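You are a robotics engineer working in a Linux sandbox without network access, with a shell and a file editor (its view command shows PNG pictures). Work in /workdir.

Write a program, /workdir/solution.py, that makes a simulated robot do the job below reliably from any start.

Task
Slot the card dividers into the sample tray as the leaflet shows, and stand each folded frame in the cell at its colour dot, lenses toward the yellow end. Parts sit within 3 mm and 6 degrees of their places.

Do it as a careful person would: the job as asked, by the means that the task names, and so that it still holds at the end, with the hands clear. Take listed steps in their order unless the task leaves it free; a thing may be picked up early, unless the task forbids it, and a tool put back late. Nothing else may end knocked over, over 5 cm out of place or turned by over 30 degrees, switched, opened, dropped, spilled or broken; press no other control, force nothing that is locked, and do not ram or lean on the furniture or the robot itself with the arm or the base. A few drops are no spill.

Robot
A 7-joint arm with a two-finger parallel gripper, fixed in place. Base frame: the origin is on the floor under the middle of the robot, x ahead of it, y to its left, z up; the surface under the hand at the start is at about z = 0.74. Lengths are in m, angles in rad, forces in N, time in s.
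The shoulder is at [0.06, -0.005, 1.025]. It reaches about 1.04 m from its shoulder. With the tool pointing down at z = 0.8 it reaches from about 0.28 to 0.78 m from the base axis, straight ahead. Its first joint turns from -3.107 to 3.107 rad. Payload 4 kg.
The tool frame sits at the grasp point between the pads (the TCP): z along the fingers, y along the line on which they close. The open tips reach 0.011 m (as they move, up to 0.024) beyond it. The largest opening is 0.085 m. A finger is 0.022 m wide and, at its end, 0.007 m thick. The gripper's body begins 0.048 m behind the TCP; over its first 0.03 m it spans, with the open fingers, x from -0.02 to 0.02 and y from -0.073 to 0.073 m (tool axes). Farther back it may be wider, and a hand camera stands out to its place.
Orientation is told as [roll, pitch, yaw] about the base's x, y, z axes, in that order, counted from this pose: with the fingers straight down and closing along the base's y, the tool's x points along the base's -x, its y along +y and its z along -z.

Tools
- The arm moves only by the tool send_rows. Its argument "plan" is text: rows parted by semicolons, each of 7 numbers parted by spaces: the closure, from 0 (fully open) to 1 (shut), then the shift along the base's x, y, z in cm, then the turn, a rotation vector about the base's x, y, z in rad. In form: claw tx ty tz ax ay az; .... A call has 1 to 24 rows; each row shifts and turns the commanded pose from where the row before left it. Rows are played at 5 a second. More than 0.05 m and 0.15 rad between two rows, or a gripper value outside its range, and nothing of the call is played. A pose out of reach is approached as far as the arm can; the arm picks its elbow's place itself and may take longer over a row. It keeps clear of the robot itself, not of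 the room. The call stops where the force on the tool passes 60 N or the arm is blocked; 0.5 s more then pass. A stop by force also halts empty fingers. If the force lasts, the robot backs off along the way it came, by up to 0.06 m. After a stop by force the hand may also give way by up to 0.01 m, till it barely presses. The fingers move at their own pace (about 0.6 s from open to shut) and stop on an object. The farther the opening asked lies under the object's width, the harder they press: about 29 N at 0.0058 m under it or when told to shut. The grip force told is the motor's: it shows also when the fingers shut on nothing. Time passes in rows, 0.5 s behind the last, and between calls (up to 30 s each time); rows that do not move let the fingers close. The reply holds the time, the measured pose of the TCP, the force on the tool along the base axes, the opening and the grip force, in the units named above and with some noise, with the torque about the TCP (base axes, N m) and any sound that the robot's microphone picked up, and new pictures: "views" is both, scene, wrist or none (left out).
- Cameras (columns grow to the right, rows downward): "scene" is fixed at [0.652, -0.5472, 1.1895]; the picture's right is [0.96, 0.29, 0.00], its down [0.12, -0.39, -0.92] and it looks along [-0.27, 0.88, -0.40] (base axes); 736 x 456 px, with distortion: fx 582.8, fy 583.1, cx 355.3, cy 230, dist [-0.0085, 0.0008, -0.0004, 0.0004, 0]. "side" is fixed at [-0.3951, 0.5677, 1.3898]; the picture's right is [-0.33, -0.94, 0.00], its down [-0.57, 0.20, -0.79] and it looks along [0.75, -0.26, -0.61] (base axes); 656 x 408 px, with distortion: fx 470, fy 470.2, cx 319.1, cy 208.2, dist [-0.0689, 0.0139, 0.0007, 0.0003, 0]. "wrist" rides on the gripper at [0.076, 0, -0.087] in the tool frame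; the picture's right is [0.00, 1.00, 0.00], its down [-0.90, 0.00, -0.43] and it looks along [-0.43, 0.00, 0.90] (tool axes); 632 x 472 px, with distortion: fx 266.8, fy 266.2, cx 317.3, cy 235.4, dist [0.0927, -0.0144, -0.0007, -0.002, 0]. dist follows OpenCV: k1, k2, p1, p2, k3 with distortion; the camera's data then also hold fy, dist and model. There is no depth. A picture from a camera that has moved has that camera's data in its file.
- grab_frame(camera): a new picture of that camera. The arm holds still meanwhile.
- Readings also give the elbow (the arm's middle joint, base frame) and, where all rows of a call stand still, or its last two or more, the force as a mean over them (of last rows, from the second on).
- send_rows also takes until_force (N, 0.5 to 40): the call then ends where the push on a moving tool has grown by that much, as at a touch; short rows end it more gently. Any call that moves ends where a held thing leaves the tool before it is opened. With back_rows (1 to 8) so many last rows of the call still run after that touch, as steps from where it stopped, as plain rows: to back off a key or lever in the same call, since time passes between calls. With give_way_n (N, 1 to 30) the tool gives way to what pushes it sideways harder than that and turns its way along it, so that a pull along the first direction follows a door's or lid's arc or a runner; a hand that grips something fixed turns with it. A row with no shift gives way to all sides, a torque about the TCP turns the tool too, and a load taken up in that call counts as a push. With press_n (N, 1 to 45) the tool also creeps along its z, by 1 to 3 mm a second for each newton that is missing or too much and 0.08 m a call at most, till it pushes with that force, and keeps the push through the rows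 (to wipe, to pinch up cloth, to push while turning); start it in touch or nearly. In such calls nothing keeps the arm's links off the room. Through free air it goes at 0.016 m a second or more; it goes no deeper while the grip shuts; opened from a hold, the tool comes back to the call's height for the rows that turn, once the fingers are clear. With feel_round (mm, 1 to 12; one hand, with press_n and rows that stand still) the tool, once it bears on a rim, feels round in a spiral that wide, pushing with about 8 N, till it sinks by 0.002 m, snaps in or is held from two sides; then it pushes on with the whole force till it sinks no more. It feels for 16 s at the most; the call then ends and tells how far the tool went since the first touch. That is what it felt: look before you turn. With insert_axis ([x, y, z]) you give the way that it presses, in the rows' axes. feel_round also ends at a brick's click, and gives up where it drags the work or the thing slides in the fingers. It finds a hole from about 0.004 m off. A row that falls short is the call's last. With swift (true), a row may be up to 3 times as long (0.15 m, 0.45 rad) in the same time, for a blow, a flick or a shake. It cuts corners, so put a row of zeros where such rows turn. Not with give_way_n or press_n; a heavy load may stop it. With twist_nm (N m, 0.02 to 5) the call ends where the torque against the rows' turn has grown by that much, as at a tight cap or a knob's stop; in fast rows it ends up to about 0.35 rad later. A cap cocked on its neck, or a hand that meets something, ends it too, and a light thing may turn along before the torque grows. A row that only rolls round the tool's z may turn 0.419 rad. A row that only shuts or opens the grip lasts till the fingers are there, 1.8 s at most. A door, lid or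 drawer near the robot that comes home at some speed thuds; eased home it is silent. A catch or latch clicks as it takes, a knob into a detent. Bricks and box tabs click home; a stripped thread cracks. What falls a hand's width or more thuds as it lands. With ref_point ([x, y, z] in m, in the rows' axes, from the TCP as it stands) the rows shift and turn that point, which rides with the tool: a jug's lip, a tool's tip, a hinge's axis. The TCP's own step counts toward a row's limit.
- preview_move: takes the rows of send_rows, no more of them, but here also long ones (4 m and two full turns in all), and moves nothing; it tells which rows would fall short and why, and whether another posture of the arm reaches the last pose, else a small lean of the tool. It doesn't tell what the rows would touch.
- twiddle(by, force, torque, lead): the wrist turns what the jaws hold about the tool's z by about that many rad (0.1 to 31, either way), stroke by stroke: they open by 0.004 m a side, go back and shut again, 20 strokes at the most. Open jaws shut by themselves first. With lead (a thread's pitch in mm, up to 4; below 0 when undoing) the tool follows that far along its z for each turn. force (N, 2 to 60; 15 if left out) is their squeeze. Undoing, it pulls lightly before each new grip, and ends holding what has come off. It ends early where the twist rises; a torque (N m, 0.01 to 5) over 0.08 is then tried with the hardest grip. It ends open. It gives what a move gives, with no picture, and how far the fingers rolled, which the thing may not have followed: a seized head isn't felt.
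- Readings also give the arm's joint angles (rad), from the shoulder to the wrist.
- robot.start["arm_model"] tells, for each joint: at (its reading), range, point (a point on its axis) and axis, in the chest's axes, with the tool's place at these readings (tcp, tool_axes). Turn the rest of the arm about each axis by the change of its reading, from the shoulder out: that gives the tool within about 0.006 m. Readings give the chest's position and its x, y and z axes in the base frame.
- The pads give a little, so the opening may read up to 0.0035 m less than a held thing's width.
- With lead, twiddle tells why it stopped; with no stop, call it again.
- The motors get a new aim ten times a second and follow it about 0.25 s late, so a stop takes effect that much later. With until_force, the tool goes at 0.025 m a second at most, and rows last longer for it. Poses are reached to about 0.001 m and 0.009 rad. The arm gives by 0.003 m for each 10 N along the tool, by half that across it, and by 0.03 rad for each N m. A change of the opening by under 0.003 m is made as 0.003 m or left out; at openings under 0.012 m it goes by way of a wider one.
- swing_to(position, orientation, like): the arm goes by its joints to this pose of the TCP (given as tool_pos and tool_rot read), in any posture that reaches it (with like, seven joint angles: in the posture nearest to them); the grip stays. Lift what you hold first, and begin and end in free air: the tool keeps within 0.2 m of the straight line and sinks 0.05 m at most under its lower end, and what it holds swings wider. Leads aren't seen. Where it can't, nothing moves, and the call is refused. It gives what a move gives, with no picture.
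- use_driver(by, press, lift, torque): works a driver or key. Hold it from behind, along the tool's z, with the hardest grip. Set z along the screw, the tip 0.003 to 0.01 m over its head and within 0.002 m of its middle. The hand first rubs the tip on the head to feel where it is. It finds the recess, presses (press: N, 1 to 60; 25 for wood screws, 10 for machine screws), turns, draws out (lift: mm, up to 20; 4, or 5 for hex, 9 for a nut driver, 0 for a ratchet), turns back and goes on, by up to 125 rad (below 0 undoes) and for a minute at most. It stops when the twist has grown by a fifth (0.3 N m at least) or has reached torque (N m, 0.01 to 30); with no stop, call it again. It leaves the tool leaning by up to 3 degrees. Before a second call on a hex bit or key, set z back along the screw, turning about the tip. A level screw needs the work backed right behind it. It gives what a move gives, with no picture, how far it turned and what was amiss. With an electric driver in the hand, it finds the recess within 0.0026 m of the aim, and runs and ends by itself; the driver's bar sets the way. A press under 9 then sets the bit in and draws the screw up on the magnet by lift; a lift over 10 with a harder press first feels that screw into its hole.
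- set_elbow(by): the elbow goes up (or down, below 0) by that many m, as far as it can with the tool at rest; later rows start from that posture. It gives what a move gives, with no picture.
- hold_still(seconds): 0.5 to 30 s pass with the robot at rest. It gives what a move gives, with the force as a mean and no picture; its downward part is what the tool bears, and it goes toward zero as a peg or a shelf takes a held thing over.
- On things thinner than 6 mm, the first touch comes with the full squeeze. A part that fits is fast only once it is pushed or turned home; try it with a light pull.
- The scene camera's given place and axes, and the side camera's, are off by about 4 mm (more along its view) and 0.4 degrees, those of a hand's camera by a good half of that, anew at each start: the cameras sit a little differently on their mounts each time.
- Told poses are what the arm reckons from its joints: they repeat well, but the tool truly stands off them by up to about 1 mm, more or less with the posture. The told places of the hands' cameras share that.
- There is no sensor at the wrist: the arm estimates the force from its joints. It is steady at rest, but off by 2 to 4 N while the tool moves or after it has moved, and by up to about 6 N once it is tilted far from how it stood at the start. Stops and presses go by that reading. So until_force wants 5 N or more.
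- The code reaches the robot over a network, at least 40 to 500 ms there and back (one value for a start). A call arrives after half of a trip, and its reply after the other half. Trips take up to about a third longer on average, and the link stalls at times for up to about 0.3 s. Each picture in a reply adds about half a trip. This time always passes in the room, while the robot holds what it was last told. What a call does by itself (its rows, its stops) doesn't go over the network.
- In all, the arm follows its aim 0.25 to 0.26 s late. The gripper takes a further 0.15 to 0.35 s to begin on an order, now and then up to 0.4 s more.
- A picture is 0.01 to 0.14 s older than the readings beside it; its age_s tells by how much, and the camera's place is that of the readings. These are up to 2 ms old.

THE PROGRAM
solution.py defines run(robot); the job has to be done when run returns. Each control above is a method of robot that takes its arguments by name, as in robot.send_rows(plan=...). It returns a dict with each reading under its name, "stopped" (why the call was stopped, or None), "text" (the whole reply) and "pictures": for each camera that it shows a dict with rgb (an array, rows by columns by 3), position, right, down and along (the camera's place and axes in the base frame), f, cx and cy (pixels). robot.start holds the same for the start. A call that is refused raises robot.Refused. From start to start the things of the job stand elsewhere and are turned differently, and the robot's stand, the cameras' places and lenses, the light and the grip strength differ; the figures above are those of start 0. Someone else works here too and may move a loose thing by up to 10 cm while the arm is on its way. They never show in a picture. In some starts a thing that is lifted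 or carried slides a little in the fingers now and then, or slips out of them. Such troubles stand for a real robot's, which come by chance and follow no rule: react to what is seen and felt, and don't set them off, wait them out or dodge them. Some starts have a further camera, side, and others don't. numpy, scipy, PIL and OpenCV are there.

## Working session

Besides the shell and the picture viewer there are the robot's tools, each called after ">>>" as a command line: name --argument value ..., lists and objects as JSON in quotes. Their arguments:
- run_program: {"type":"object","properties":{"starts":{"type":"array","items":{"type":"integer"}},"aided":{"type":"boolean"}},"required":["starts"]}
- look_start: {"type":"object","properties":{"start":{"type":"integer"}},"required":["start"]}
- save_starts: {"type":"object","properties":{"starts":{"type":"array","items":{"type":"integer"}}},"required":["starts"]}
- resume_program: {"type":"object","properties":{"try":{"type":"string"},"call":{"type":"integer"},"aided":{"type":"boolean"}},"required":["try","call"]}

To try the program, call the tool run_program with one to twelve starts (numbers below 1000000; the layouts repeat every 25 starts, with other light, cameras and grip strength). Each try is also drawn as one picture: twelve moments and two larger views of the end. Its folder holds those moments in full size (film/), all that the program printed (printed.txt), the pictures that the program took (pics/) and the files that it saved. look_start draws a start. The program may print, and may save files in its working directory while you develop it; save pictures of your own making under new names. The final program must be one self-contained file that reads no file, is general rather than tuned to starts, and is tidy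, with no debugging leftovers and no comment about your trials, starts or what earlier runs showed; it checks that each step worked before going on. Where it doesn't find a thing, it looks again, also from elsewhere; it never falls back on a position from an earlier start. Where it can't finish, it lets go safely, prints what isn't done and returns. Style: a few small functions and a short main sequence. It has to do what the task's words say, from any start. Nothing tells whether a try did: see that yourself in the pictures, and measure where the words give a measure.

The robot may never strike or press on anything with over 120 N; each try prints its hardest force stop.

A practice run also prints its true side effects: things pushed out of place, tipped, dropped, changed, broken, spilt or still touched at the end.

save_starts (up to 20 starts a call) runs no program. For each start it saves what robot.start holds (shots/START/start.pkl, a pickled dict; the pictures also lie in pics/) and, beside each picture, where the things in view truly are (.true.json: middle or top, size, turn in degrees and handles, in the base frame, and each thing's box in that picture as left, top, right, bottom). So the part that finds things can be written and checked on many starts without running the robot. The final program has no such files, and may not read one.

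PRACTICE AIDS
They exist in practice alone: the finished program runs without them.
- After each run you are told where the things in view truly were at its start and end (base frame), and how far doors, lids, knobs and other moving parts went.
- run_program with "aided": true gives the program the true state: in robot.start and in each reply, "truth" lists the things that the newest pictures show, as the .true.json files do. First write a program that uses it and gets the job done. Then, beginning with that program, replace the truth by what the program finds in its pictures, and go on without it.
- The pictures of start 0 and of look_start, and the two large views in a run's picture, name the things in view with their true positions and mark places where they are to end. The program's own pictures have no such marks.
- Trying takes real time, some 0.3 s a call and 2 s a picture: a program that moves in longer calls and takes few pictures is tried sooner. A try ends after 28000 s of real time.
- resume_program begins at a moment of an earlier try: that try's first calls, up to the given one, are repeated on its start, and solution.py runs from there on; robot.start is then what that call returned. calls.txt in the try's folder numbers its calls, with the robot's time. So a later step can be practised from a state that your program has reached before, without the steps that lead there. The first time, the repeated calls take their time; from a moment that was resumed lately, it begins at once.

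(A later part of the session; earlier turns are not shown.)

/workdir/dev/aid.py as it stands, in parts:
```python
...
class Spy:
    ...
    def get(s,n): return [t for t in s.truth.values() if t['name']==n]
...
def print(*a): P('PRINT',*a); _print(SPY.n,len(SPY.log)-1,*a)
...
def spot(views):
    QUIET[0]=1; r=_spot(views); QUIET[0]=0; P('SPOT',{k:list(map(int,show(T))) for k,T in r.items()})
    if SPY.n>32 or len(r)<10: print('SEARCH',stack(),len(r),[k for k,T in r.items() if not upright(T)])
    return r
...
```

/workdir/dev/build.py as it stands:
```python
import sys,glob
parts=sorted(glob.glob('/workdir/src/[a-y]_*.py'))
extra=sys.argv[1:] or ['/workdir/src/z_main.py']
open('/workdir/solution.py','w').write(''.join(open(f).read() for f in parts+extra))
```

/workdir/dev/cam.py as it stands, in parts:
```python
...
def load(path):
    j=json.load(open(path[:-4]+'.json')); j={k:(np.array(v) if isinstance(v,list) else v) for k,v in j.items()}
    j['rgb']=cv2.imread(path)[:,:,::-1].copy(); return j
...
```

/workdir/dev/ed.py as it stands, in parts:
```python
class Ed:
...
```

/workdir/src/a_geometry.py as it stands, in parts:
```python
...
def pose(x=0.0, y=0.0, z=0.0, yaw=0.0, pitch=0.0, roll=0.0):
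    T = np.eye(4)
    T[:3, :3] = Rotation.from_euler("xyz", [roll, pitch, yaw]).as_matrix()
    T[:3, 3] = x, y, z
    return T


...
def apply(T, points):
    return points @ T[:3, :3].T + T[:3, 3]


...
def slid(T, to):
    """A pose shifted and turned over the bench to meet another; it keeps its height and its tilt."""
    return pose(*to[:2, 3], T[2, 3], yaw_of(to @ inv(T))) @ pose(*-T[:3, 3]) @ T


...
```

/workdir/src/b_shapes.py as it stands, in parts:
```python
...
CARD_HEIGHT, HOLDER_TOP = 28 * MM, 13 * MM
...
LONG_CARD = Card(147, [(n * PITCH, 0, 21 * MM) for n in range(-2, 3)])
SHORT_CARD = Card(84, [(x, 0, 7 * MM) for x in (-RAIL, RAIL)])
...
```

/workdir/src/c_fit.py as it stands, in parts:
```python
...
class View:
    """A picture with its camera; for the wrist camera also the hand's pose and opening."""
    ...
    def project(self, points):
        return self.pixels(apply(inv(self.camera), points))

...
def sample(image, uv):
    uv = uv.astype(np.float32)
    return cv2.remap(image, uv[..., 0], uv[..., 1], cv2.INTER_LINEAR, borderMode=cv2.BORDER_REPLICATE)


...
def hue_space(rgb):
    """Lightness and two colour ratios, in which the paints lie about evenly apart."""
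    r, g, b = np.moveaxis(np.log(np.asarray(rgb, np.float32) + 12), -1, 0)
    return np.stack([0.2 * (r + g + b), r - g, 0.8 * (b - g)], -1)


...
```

View /workdir/v/m.jpg

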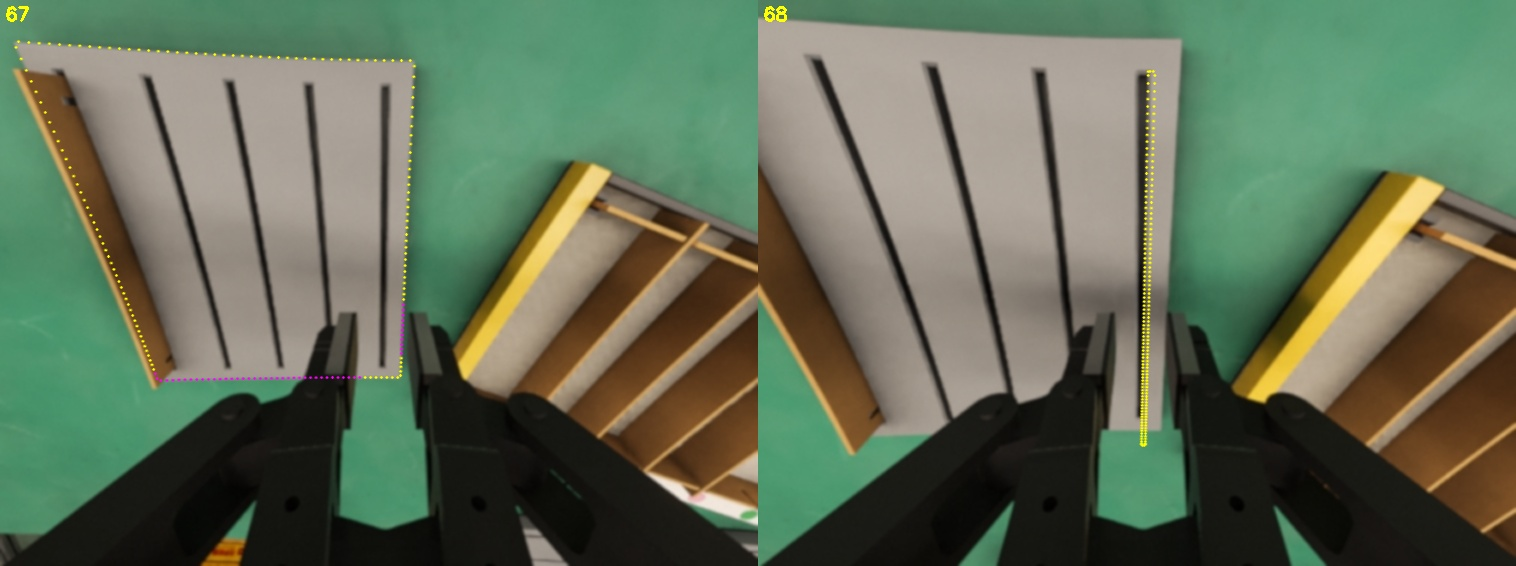

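```bash
cd /workdir && grep " take [ls]card" runs/04[2456]*/log.txt | awk '$5<0.62' | cut -c1-200; cat src/c_fit.py | sed -n 1,160p
```

```text
runs/042_start110/log.txt:89 24 take scard 0.52 0.60 92 d [ 0.11  0.23  0.1  -0.   -0.01  0.01] true [-0.28  0.39 -0.1 ] yaw -0.1 tilt 0/0
runs/045_start221/log.txt:138 36 take scard 0.60 0.60 107 d [ 0.34 -0.02  0.1   0.   -0.01  0.07] true [-0.09 -0.11 -0.1 ] yaw 0.5 tilt 0/0
runs/045_start222/log.txt:74 23 take scard 0.57 0.60 101 d [ 0.19 -0.39  0.09  0.   -0.01 -0.04] true [ 0.01 -0.01 -0.09] yaw 0.2 tilt 0/0
runs/046_start210/log.txt:52 22 take lcard 0.60 1.00 126 d [ 0.06 -0.5   0.05  0.    0.01 -0.17] true [ 0.21 -0.12 -0.05] yaw 0.3 tilt 0/0
runs/046_start210/log.txt:75 27 take lcard 0.55 1.00 115 d [ 0.25 -0.1   0.05  0.    0.01 -0.14] true [-0.28  0.34 -0.05] yaw 0.4 tilt 0/0
runs/046_start210/log.txt:102 32 take scard 0.51 1.00 91 d [-0.17 -0.05  0.07  0.   -0.01  0.09] true [ 0.34  0.4  -0.07] yaw -0.4 tilt 0/0
runs/046_start210/log.txt:142 46 take scard 0.54 1.00 96 d [ 0.18  0.11  0.1  -0.   -0.01  0.08] true [-0.56 -0.02 -0.1 ] yaw -0.4 tilt 0/0
runs/046_start210/log.txt:181 56 take scard 0.52 1.00 92 d [-0.08  0.08  0.1  -0.   -0.01  0.06] true [ 0.35 -0.37 -0.1 ] yaw -0.4 tilt 0/0
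runs/046_start224/log.txt:224 68 take scard 0.41 0.20 72 d [ 0.01  2.08  0.   -0.01  0.   -0.15] true [ 53.24 122.88   0.02] yaw -21.3 tilt 0/0

# ---------------------------------------------------------------- pictures and model fitting

class View:
    """A picture with its camera; for the wrist camera also the hand's pose and opening."""

    def __init__(self, picture, mount=None, opening=None):
        self.lens = {k: picture[k] for k in ("f", "cx", "cy")}
        self.lens.update(fy=picture.get("fy", picture["f"]), dist=picture.get("dist", np.zeros(5)))
        self.focal, self.opening = picture["f"], opening
        self.rgb = cv2.GaussianBlur(picture["rgb"].astype(np.float32), (0, 0), 0.7)
        self.camera = np.eye(4)
        axes = np.array([picture["right"], picture["down"], picture["along"]]).T
        self.camera[:3, :3], self.camera[:3, 3] = Rotation.from_matrix(axes).as_matrix(), picture["position"]
        if mount is not None:
            self.hand = self.camera @ inv(MOUNT)
            self.camera = self.hand @ mount

    @property
    def eye(self):
        return self.camera[:3, 3]

    def pixels(self, points):
        """Where points, given in the camera's frame, show in the picture."""
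        depth = np.maximum(points[..., 2], MM)
        x, y = points[..., 0] / depth, points[..., 1] / depth
        k1, k2, p1, p2, k3 = self.lens["dist"]
        r = x * x + y * y
        gain = 1 + r * (k1 + r * (k2 + r * k3))
        u = self.focal * (x * gain + 2 * p1 * x * y + p2 * (r + 2 * x * x)) + self.lens["cx"]
        v = self.lens["fy"] * (y * gain + p1 * (r + 2 * y * y) + 2 * p2 * x * y) + self.lens["cy"]
        return np.where((r < 2.6)[..., None], np.stack([u, v], -1), -1000.0)

    def project(self, points):
        return self.pixels(apply(inv(self.camera), points))

    def shows(self, uv, margin=3):
        """Which pixels lie inside the picture and clear of the gripper."""
        height, width = self.rgb.shape[:2]
        inside = ((uv > margin) & (uv < np.array([width, height]) - 1 - margin)).all(-1)
        if self.opening is None:
            return inside
        low, high, _ = pads(self.opening).boxes[0]
        corners = np.array([[low[0], 0, low[2]], [low[0], high[1], low[2]], [high[0], low[1], low[2]]])
        (middle, top), (outer, _), (inner, _) = self.project(apply(self.hand, corners))
        aside, down = abs(uv[..., 0] - middle), uv[..., 1] - top + margin
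        between = (aside < inner - middle - margin + 0.15 * np.maximum(down - 45, 0)) & (down < 158)
        return inside & (between | (down < 0.42 * np.maximum(0, aside - (outer - middle) - 10)))


def sample(image, uv):
    uv = uv.astype(np.float32)
    return cv2.remap(image, uv[..., 0], uv[..., 1], cv2.INTER_LINEAR, borderMode=cv2.BORDER_REPLICATE)


def cast(view, rays, scene):
    """How far each ray from the camera goes in a scene of (shape, pose), and the colour it meets."""
    depth, colour = np.full(len(rays), np.inf), np.tile(np.array(BENCH, float), (len(rays), 1))
    for shape, T in scene:
        origin, slope = apply(inv(T), view.eye), 1 / (rays @ T[:3, :3] + 1e-12)
        for low, high, paint in shape.boxes:
            a, b = (low - origin) * slope, (high - origin) * slope
            near = np.minimum(a, b)
            entry = near.max(1)
            hit = (entry < np.maximum(a, b).min(1)) & (entry > 0) & (entry < depth)
            depth[hit] = entry[hit]
            colour[hit] = np.array(PAINT[paint])[(abs(T[2, near[hit].argmax(1)]) < 0.7).astype(int)]
    return depth, colour


Edges = namedtuple("Edges", "points pixels normals found crosswise")


def find_edges(view, shape, T, scene, reach):
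    """Looks for each of the shape's edge points within reach pixels, straight across its edge."""
    points, across, step = shape.outline(view, T, scene)
    world = apply(T, points)
    uv = view.project(world)
    keep = view.shows(uv, 5)
    points, across, step, world, uv = points[keep], across[keep], step[keep], world[keep], uv[keep]
    crosswise = abs(across @ T[:3, 0]) > abs(across @ T[:3, 1])
    if not keep.any():
        return Edges(points, uv, uv, crosswise, crosswise)
    tangent = unit(view.project(world + 1e-4 * unit(np.cross(across, world - view.eye))) - uv)
    normal = tangent[:, ::-1] * [1, -1]
    normal *= np.sign(((view.project(world + 1e-4 * across) - uv) * normal).sum(1, keepdims=True))
    offsets = np.arange(-reach - 1.25, reach + 1.3, 0.25)
    line = uv[:, None] + offsets[:, None] * normal[:, None]
    profile = sum(sample(view.rgb, line + k * tangent[:, None]) for k in (-1, 0, 1)) / 3
    profile = contrast(profile, step[:, None], shape.lightness)
    slope, offsets = profile[:, 6:] - profile[:, :-6], offsets[3:-3]
    peaks = (slope[:, 2:-2] >= slope[:, 1:-3]) & (slope[:, 2:-2] > slope[:, 3:-1]) & (slope[:, 2:-2] > 0.06)
    merit = peaks * np.minimum(slope[:, 2:-2], 0.4) / (1 + (offsets[2:-2] / reach) ** 2)
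    rows, top = np.arange(len(uv)), merit.argmax(1) + 2
    before, at, after = (slope[rows, top + k] for k in (-2, 0, 2))
    offset = offsets[top] + np.clip(0.25 * (before - after) / np.minimum(before - 2 * at + after, -1e-6), -0.5, 0.5)
    return Edges(points, uv + offset[:, None] * normal, normal, peaks.any(1), crosswise)


def misfit(view, in_camera, edges):
    return ((view.pixels(apply(in_camera, edges.points)) - edges.pixels) * edges.normals).sum(1) * edges.found


def settle(residuals, x, spread, scale):
    """Robust least squares on the residuals (px), with x held near zero within its spread."""
    for _ in range(3):
        r = residuals(x)
        J = np.stack([(residuals(x + 1e-6 * e) - r) / 1e-6 for e in np.eye(len(x))], 1)
        weighted = J.T / (1 + (r / scale) ** 2)
        x = x - np.linalg.solve(weighted @ J + np.diag(spread ** -2.0), weighted @ r + x / spread ** 2)
    return x


Fit = namedtuple("Fit", "pose share ends count")
ON_BENCH = np.array([20, 20, 0.5, 2, 2, 200]) * MM     # how far a guess may be off, in its own axes
LYING = np.array([20, 1, 20, 10, 200, 10]) * MM
DROPPED = np.array([40, 40, 10, 1200, 120, 300]) * MM
FAR_FLUNG = np.array([110, 110, 10, 1200, 120, 900]) * MM
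TUMBLED = np.array([5, 5, 5, 200, 50, 50]) * MM
LYING_ANYWHERE = np.array([55, 1, 55, 10, 2000, 10]) * MM


def leeway(T):
    return ON_BENCH if upright(T) else LYING


def fit(views, shape, T, scene=(), spread=ON_BENCH, reaches=(12, 8, 5, 3, 2)):
    """Refines a pose; tells the share of expected edge points that are there, also of those across its x."""
    def residuals(d):
        return np.concatenate([misfit(view, inv(view.camera) @ T @ step_pose(d), edges) for view, edges in seen])

    x = np.zeros(6)
    for reach in reaches:
        seen = [(view, find_edges(view, shape, T @ step_pose(x), scene, reach)) for view in views]
        x = settle(residuals, x, spread, reach / 4)
    there = np.concatenate([edges.found for _, edges in seen]) & (abs(residuals(x)) < 1)
    ends = there[np.concatenate([edges.crosswise for _, edges in seen])]
    return Fit(T @ step_pose(x), there.sum() / max(len(there), 1), (ends.sum() + 1) / (len(ends) + 1), there.sum())


def best(fits):
    return max(fits, key=lambda found: found.share)


def calibrate(views, tray):
    """The camera's true mount and the tray's pose, from pictures of the tray taken with the hand turned."""
    x, spread = np.zeros(12), np.array([3, 3, 3, 5, 5, 5, 10, 10, 1, 3, 3, 100]) * MM
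    for reach in (10, 6, 4, 2, 2):
        for view in views:
            view.camera = view.hand @ MOUNT @ step_pose(x[:6])
        seen = [(view, find_edges(view, TRAY, tray @ step_pose(x[6:]), (), reach)) for view in views]
        x = settle(lambda d: np.concatenate(
            [misfit(view, inv(view.hand @ MOUNT @ step_pose(d[:6])) @ tray @ step_pose(d[6:]), edges)
             for view, edges in seen]), x, spread, reach / 4)
    return MOUNT @ step_pose(x[:6]), tray @ step_pose(x[6:])


def hue_space(rgb):
    """Lightness and two colour ratios, in which the paints lie about evenly apart."""
    r, g, b = np.moveaxis(np.log(np.asarray(rgb, np.float32) + 12), -1, 0)
```

```bash
cd /workdir/dev && python3 sf.py 046_start210 32,22 1.25 && cat > t_top.py <<'E'
from lib import *
# colour along the fitted card's top edge, for every look before a pinch in the holder
rows=[]
for run in sorted(glob.glob('/workdir/runs/04[2456]*')):
    L=pickle.load(open(run+'/log.pkl','rb'))
    for n,e in enumerate(L['log']):
        if e['tag']!='take': continue
        for nm,T0,T,share,ends,count in e.get('fits',[]):
            if 'card' not in nm: continue
            card=LONG_CARD if nm=='lcard' else SHORT_CARD
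            v=View(dict(e['pic'],rgb=cv2.imdecode(e['pic']['rgb'],1)),L['mount'],e['width'])
            P=np.array([[x,0,CARD_HEIGHT] for x in np.linspace(-card.half+.005,-card.half+.07,20)])
            c=np.median(sample(v.rgb,v.project(apply(T,P))[None])[0],0); h=hue_space(c)
            rows.append((share,*h,run[-12:],n))
for r in sorted(rows)[:10]: print(np.array(r[:4]),r[4:])
print(len(rows)); H=np.array([r[1:4] for r in rows if r[0]>.45]); print(H.min(0),H.max(0))
E
python3 t_top.py; sed -n 160,166p ../src/c_fit.py
```

```text
[ 0.41  3.02  0.06 -0.05] ('046_start224', 68)
[ 0.51  3.07  0.14 -0.26] ('046_start210', 32)
[ 0.52  2.94  0.22 -0.38] ('042_start110', 24)
[ 0.52  3.05  0.12 -0.24] ('046_start210', 56)
[ 0.54  3.1   0.14 -0.25] ('046_start210', 46)
[ 0.55  3.07  0.14 -0.27] ('046_start210', 27)
[ 0.57  3.05  0.2  -0.35] ('045_start222', 23)
[ 0.6   3.16  0.18 -0.34] ('045_start221', 36)
[ 0.6   2.98  0.15 -0.27] ('046_start210', 22)
[ 0.62  3.04  0.22 -0.4 ] ('042_start200', 44)
196
[ 2.91  0.11 -0.44] [ 3.24  0.28 -0.24]
    r, g, b = np.moveaxis(np.log(np.asarray(rgb, np.float32) + 12), -1, 0)
    return np.stack([0.2 * (r + g + b), r - g, 0.8 * (b - g)], -1)


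def ridges(view, colour, scale):
    """Where thin lines of a colour show, from blurred to sharp; scale is in pixels to the metre."""
    around = cv2.medianBlur(np.uint8(view.rgb), 2 * int(20 * MM * scale) + 1)
```

View /workdir/v/m.jpg

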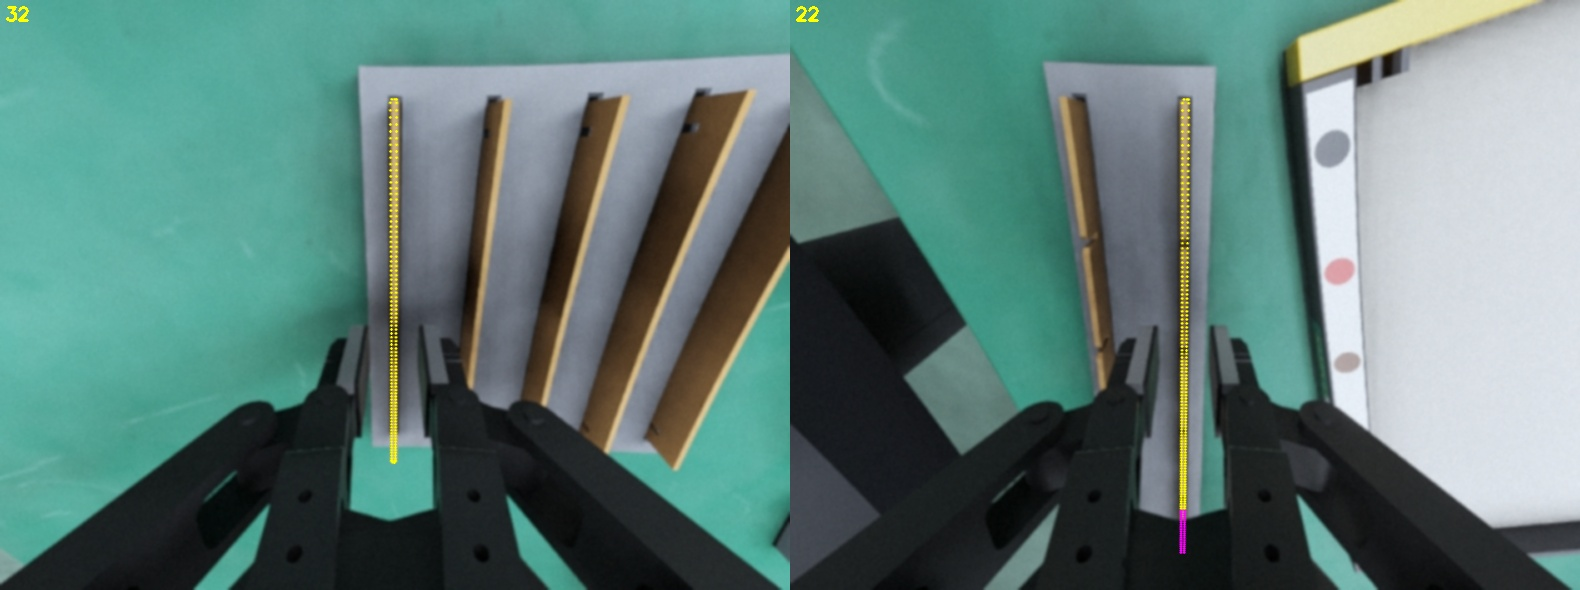

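```bash
cd /workdir/dev && cat > /tmp/e2.py <<'E'
from ed import Ed
with Ed('src/g_cards.py') as r:
    r('''        if found.share > 0.5:
            self.pinch''','''        if found.share > 0.43:
            self.pinch''')
with Ed('src/f_bench.py') as r:
    r('''self.arm, self.poses, self.views, self.dots = arm, {}, [], []''','''self.arm, self.poses, self.headings, self.views, self.dots = arm, {}, {}, [], []''')
    r('''    def locate(self, name):''','''    def take_stock(self):
        """Spots the things whose poses are not known; a holder looks alike both ways round, and keeps its heading."""
        for name, T in spot(self.views).items():
            if "holder" in name and T[:3, 0] @ self.headings.setdefault(name, T[:3, 0]) < 0:
                T = T @ pose(yaw=np.pi)
            self.poses.setdefault(name, T)

    def locate(self, name):''')
    r('''                self.poses = spot(self.views) | self.poses
''','''                self.take_stock()
''')
    r('''        arm.mount, self.poses = mount, spot(self.views) | {"tray": slid(self.poses["tray"], tray)}
''','''        arm.mount, self.poses = mount, {"tray": slid(self.poses["tray"], tray)}
        self.take_stock()
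''')
E
PYTHONPATH=. python3 /tmp/e2.py; cd ..; cat src/f_stray.py; sed -n 1,60p src/a_geometry.py
```

```text
# ---------------------------------------------------------------- a card that has fallen

FLAT = pose(0, CARD_HEIGHT / 2, roll=np.pi / 2)         # a lying card, about its centre
SPAN = 40 * MM      # of the fingers as they stand a card up at a wall
# Their way (mm): from the wall, over the floor, and how far one finger is ahead of the other and above it.
# That one lifts the card's near edge a little; then the other takes over below it, and the card rides up.
HANDOVER = np.array([(-28, 0, 4, 0), (-24.5, 3, 4, 6), (-20, 3, -2, 6), (-13, 13, -2, 6), (-6, 17, -2, 6),
                     (10, 9, -2, 6)]) * MM

# The hand in a card's axes, the opening to come with, and how far shutting rolls the card about its foot.
Pinch = namedtuple("Pinch", "pose opening roll cost")
# The fingers' opening, the hand's poses from where it comes down, and whether it slides on what is there.
Push = namedtuple("Push", "opening hands grazing")


def pinches(card, steep):
    """Ways to take a card by its faces, over its top edge. A steep finger lifts that surely only near the middle."""
    for along, roll, depth, lean in product(np.linspace(-1, 1, 15), np.radians(range(-50, 51, 5)),
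                                            np.array([12, 9, 6, 4]) * MM, (0, -1, 1)):
        sure = max(36, 52 - 20 * abs(along)) if depth > 8 * MM else 47 - 25 * abs(along)
        if steep or abs(roll) < np.radians(sure):
            x, opening = along * (card.half - 2 * MM), max(13 * MM, 2 * CARD_HEIGHT * abs(np.sin(roll)) + 7 * MM)
            tips = pose(z=CARD_HEIGHT * np.cos(roll) - depth, pitch=lean * 0.04 / (card.half + abs(x)))
            yield Pinch(pose(x, roll=roll) @ tips @ pose(z=tip_depth(opening)), opening, roll,
                        2 * abs(roll) - 100 * depth + 0.4 * abs(lean) + 0.5 * abs(along))


def pushers(stops, opening):
    """The hand's poses that put the fingers' lower front edge at each of the stops, whose y points ahead."""
    ways = ([T @ pose(0, -11 * MM, tip_depth(opening), yaw) for T in stops] for yaw in CROSSWISE)
    return min(ways, key=lambda hands: effort(hands[0]))


class Stray:
    """Picks up a fallen card. It is only ever taken by its faces, so it may have to be slid or stood up first."""

    def __init__(self, bench, card, near):
        self.bench, self.arm, self.card, self.near = bench, bench.arm, card, near
        self.pinches, self.views, self.scene, self.missed = [], [], [], []

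    def find(self):
        """Looks at the place from three sides; where no card shows there, from higher up and farther round."""
        high = False
        for _ in range(5):
            guess, self.views = self.near @ CENTRE, []
            azimuth, radius = polar(guess)[:2]
            for turn in np.array([1.7, 0, -1.7]) * (1 if polar(self.arm.aim)[3] > 0 else -1):
                aside, z = (0.1 * turn, 0.32) if high else (0, 0.17)
                out = min(radius, SAFE_RADIUS) if high or turn else radius
                self.arm.travel(from_polar(azimuth + aside, out, TABLE + z, turn))
                self.views.append(self.arm.look())
            self.scene = self.bench.obstacles(self.views)
            found = fit_loose_card(self.views, self.card, self.near, self.scene, FAR_FLUNG if high else DROPPED)
            there = found.share > 0.5 and found.count > 100
            self.near = found.pose if there else self.near
            if there and not high and norm((self.near @ CENTRE - guess)[:2, 3]) < 0.04:
                return self.near
            high = not there
        raise Trouble("the fallen card was not found")

    def best_pinch(self, T):
        """The best pinch that has room, with the card's pose for it and whether that has the foot for its top."""
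        options, poses = [], np.array([pinch.pose for pinch in self.pinches])
        tips = np.array([[(0, side * (pinch.opening / 2 + 7 * MM), -tip_depth(pinch.opening), 1) for side in (1, -1)]
                         for pinch in self.pinches]) @ poses.transpose(0, 2, 1)
        for by_foot, flip in product((False, True), FLIPS):
            P = T @ (FOOT_UP if by_foot else pose()) @ flip
            hands, ends = P @ poses, apply(P, tips[..., :3])
            likely = (hands[:, 2, 2] > 0.55) & (ends[..., 2] > heights(ends, self.scene) + MM).all(1)
            for missed in self.missed:
                likely &= (norm((hands - missed)[:, :3, 3], axis=1) > 0.025) | (hands[:, :3, 2] @ missed[:3, 2] < 0.9)
            options += [(3 * by_foot + pinch.cost + effort(P @ pinch.pose), P, pinch, by_foot)
                        for pinch in compress(self.pinches, likely)]
        for _, P, pinch, by_foot in sorted(options, key=lambda option: option[0]):
            hand = P @ pinch.pose
            if NEAREST < stretch(hand) < REACH and all(
                    has_room(hand, opening, self.scene) for opening in (pinch.opening, pinch.opening / 2, 2 * MM)):
                return P, pinch, by_foot
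        return None

    def take(self, T, pinch):
        """Comes in along the fingers after a close look, and shuts them; gives the card's pose in the hand."""
        arm, back = self.arm, pose(z=0.03)
        self.missed.append(T @ pinch.pose)
        arm.open_to(pinch.opening)
        arm.travel(T @ pinch.pose @ back)
        self.views.append(arm.look())
        found = fit(self.views, self.card, T, self.scene, TUMBLED, (5, 3, 2))
        if found.share < 0.62:
            found = fit_loose_card(self.views, self.card, T, self.scene, DROPPED)
            if norm(pose_step(inv(T) @ found.pose)[3:]) > 0.25:
                self.near = found.pose
                raise Trouble("the fallen card did not lie as it seemed")
        T = flattened(found.pose)
        arm.trim(T @ pinch.pose @ back, FINE)
        arm.touch(arm.aim @ inv(back))
        arm.grip(1 * MM, 5 * MM)
        self.missed.clear()
        return inv(arm.hand) @ T @ pose(roll=pinch.roll)

    def can_push(self, hands, opening):
        """Whether the hand has the room and the reach for the first stretch of a push."""
        return all(effort(T) < 1.5 and has_room(raised(T, 1.5 * MM), opening, self.scene)
                   for T in np.linspace(hands[0], hands[1], 9))

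    def lengthwise(self, path):
        """A push on the card's end that takes it along a path, or none."""
        ahead = np.sign((inv(path[0]) @ path[-1])[0, 3])
        end = level(path[0] @ pose(-ahead * self.card.half)) @ pose(yaw=-ahead * np.pi / 2)
        way = np.outer(np.arange(-27 * MM, norm((path[-1] - path[0])[:2, 3]), MM), [0, 1, 0])
        tops = heights(apply(end, way), self.scene) - end[2, 3]
        grazing = tops[:22].max() > max(tops.max() - 0.5 * MM, -7 * MM)
        z = max(tops.max() + 0.7 * MM * (not grazing), -5 * MM)
        for opening, aside in np.array([(12, 0), (0, 0), (0, -3), (0, 3)]) * MM:
            hands = pushers([end @ pose(aside, y, z) for y in (-5 * MM, way[-1, 1])], opening)
            far = max(hands, key=stretch)
            lean = inv(far) @ leaned(far, TIP)
            hands = [raised(T @ lean, 12 * MM * norm(lean[:2, 2])) for T in hands]
            if z < 0.5 * MM and self.can_push(hands, opening):
                return Push(opening, hands, grazing)
        return None

    def walls(self, flat):
        """The foot of each wall that faces a lying card, with y pointing into it."""
        sides = [(self.bench.poses["tray"] @ pose(z=FLOOR) @ flip, -0.04, 0.04, RAIL - 5 * MM) for flip in FLIPS]
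        for name, yaw in product(self.bench.cards, np.arange(4) * np.pi / 2):
            own = apply(pose(yaw=-yaw), SHAPES[name].points)
            sides.append((self.bench.poses[name] @ pose(yaw=yaw), own[:, 0].min(), own[:, 0].max(), own[:, 1].min()))
        for T, left, right, front in sides:
            own = inv(T) @ flat
            if left + 0.03 < own[0, 3] < right - 0.03 and own[1, 3] < front and abs(own[0, 0]) > 0.65:
                yield T @ pose(own[0, 3], front)

    def standing_up(self, flat, wall):
        """A push that sweeps the card to a wall and lifts its near edge till it stands there, or none."""
        own = inv(wall) @ flat
        path = slide(self.card, [flat, wall @ pose(0, -15.5 * MM, yaw=np.pi * (own[0, 0] < 0))], self.scene)
        if not path or abs(path[-1][2, 3] - wall[2, 3]) > 2 * MM or not self.best_pinch(wall @ pose(0, -MM)):
            return None
        behind = own[1, 3] - (CARD_HEIGHT / 2 + (SPAN / 2 + 11 * MM) * abs(own[1, 0])) / abs(own[0, 0]) - 5 * MM
        hands = pushers([wall @ pose(0, y, z, ahead / (SPAN + 7 * MM), -above / (SPAN + 7 * MM))
                         for y, z, ahead, above in [(behind, *HANDOVER[0, 1:]), *HANDOVER]], SPAN)
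        return Push(SPAN, hands, True) if self.can_push(hands, SPAN) else None

    def best_push(self, T):
        """The push that gets the card to where it overhangs enough, or on its way to stand at a wall; or none."""
        flat, options = (T if T[2, 1] > 0 else T @ FLIPS[1]) @ inv(FLAT), []
        for by in np.arange(-15, 16) * 0.012:
            path = slide(self.card, [flat, level(flat) @ pose(by)], self.scene) if by else [flat]
            first = path and by and self.lengthwise(path)
            if first or not by:
                options += [(abs(by), path[-1], first, None)] * bool(by) + [
                    (0.1 + 2 * abs(by) + norm((wall - path[-1])[:2, 3]) + 0.15 * ((inv(wall) @ path[-1])[0, 0] < 0),
                     path[-1], first, wall) for wall in self.walls(path[-1])]
        for _, end, first, wall in sorted(options, key=lambda option: option[0]):
            then = self.best_pinch(end @ FLAT) if wall is None else self.standing_up(end, wall)
            if then:
                self.near = end @ FLAT if first else wall
                return first or then
        return None

    def next_move(self, T):
        """A pinch, or else a push that leads to one; a steep pinch is the last resort."""
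        for steep in (False, True):
            self.pinches = list(pinches(self.card, steep))
            move = self.best_pinch(T) or self.best_push(T)
            if move:
                return move
        self.missed.clear()
        raise Trouble("the fallen card lies out of the fingers' reach")

    def shift(self, push):
        """Comes down beside the card, feeling for what lies under it, and pushes."""
        arm, start = self.arm, push.hands[0]
        arm.open_to(push.opening)
        arm.travel(raised(start, 0.035))
        arm.trim(raised(start, 0.035), np.array([0.7, 0.7, 1.2, 5, 8, 12]) * MM)
        arm.feel(raised(arm.aim, -0.035 - 4 * MM * push.grazing))
        if arm.hand[2, 3] > start[2, 3] + 4 * MM:
            raise Trouble("something was in the way")
        off = pose(*(arm.aim - start)[:2, 3], (arm.hand[2, 3] - start[2, 3] - 0.8 * MM) * push.grazing)
        arm.line(*[off @ hand for hand in push.hands], step=4 * MM, until_force=20)
        arm.lift(0.03)
"""Slots the card dividers into the sample tray and stands each frame in the cell at its dot.

Things are found by fitting shape models to the wrist camera's pictures. Poses are 4 x 4
matrices in the base frame. The "hand" frame is the tool frame with z up: the fingers close
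along its y, and the camera sits on its -x side.
"""
from collections import namedtuple
from contextlib import suppress
from itertools import compress, product

import cv2
import numpy as np
from numpy.linalg import inv, norm
from scipy.optimize import linear_sum_assignment
from scipy.spatial import cKDTree
from scipy.spatial.transform import Rotation

MM = 0.001
TABLE = 0.74


class Trouble(Exception):
    """A step did not work."""


# ---------------------------------------------------------------- poses

def pose(x=0.0, y=0.0, z=0.0, yaw=0.0, pitch=0.0, roll=0.0):
    T = np.eye(4)
    T[:3, :3] = Rotation.from_euler("xyz", [roll, pitch, yaw]).as_matrix()
    T[:3, 3] = x, y, z
    return T


def step_pose(step):
    """The pose for a shift and a rotation vector."""
    T = np.eye(4)
    T[:3, :3] = Rotation.from_rotvec(step[3:]).as_matrix()
    T[:3, 3] = step[:3]
    return T


def pose_step(T):
    return np.r_[T[:3, 3], Rotation.from_matrix(T[:3, :3]).as_rotvec()]


def apply(T, points):
    return points @ T[:3, :3].T + T[:3, 3]


def unit(v):
    return v / (norm(v, axis=-1, keepdims=True) + 1e-12)


def wrap(angle):
    return (angle + np.pi) % (2 * np.pi) - np.pi


def yaw_of(T):
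    return np.arctan2(T[1, 0], T[0, 0])
```

```bash
cd /workdir && python3 dev/build.py && wc -l solution.py && awk 'length>120{print FILENAME": "FNR": "length}' solution.py; python3 -m pyflakes solution.py 2>&1 | head; python3 - <<'E'
import ast,re
s=open('/workdir/solution.py').read(); t=ast.parse(s)
names=set()
for n in ast.walk(t):
    if isinstance(n,(ast.FunctionDef,ast.ClassDef)): names.add(n.name)
    if isinstance(n,ast.Name) and isinstance(n.ctx,ast.Store) and n.id.isupper(): names.add(n.id)
    if isinstance(n,ast.alias): names.add(n.asname or n.name)
print('once only:',[n for n in names if len(re.findall(r'\b'+re.escape(n)+r'\b',s))<2])
print([l for l in s.splitlines() if re.search(r'open\(|truth|pickle|print\(|debug|TODO|trial|start \d|earlier run',l)])
print('longest functions',sorted(((n.end_lineno-n.lineno+1,n.name) for n in ast.walk(t) if isinstance(n,ast.FunctionDef)),reverse=True)[:6])
E
grep -n "#" solution.py | grep -v "# -----" | cut -c1-150; cp solution.py dev/solution_047.py
```

```text
1520 solution.py
python3.13: No module named pyflakes
once only: ['run']
['        print("Not done: nothing is placed, as the tray was not made out.")', '        print(f"Not done: {part.name}: {reason}.")']
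longest functions [(26, 'fit_loose_card'), (24, 'find_edges'), (20, 'play'), (19, 'take'), (19, 'find'), (19, 'best_pinch')]
84:PAINT = {  # colour of the top and of the sides
93:PITCH = 49.7 * MM       # from cell to cell
94:RAIL = 74.3 * MM        # from the tray's middle to a long divider
95:FLOOR = 4 * MM          # of the tray, and of the holders' slots
97:LONG_SLOTS, SHORT_SLOTS = np.array([19, -19]) * MM, np.array([72, 36, 0, -36, -72]) * MM    # in the holders
98:TIP = 24.2 * MM         # of nearly shut fingers, below the TCP
126:    lightness = 0.15    # counts little on its edges, as shadows lie beside them
183:        step -= step.mean(1, keepdims=True) * (behind == PAINT["lens"][0]).all(1, keepdims=True)    # by hue alone
232:GUIDES = Solid([box(x, x + 8, y, y + 11, 4, 20, "wall") for x in (-148, 140) for y in (-80, 69)])   # in the tray
234:FOOTPRINT = Solid([box(-65, 65, -25, 25, 0, 5, "lens")])     # of a fallen frame
235:BULK = Solid([box(-68, 68, -8, 20, 0, 43, "lens")])          # of a frame
245:CENTRE = pose(z=CARD_HEIGHT / 2)        # of a card
247:MIDDLE = pose(0, 5 * MM, 32 * MM)       # between a frame's bridge and its outer temple
250:TOPPLED = pose(0, -27 * MM) @ FACE_DOWN     # from where it stood
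369:ON_BENCH = np.array([20, 20, 0.5, 2, 2, 200]) * MM     # how far a guess may be off, in its own axes
503:STENCIL = CELL * np.stack(np.meshgrid(*[np.arange(-80, 81)] * 2), -1)   # the grid round a thing
660:WRIST = np.array([0, 0, 0.3095])    # the wrist's centre in the hand frame
661:NEAREST, REACH = 0.28, 0.72         # from the shoulder to the wrist
664:SAFE_RADIUS = 0.62                  # from the shoulder's axis; the leaflet stands beyond it
665:LEFTMOST = np.radians(90)           # the robot's mast comes near the elbow beyond this azimuth
967:# The tip and the back of a finger, with its links and the gripper's body behind it.
1022:FLAT = pose(0, CARD_HEIGHT / 2, roll=np.pi / 2)         # a lying card, about its centre
1023:SPAN = 40 * MM      # of the fingers as they stand a card up at a wall
1024:# Their way (mm): from the wall, over the floor, and how far one finger is ahead of the other and above it.
1025:# That one lifts the card's near edge a little; then the other takes over below it, and the card rides up.
1029:# The hand in a card's axes, the opening to come with, and how far shutting rolls the card about its foot.
1031:# The fingers' opening, the hand's poses from where it comes down, and whether it slides on what is there.
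1210:# A card's way into its seat, leg by leg (mm): its shift along, the heights of the end under the camera and of the
1211:# far end, and that one's shift aside. A long card's near end goes in and to the wall; the far end feels for its slot.
1368:HOVER = 33 * MM     # a frame is set down from this height
1370:# The hand in a frame's axes, the opening to come with, and how the frame rests when it is set down.
```

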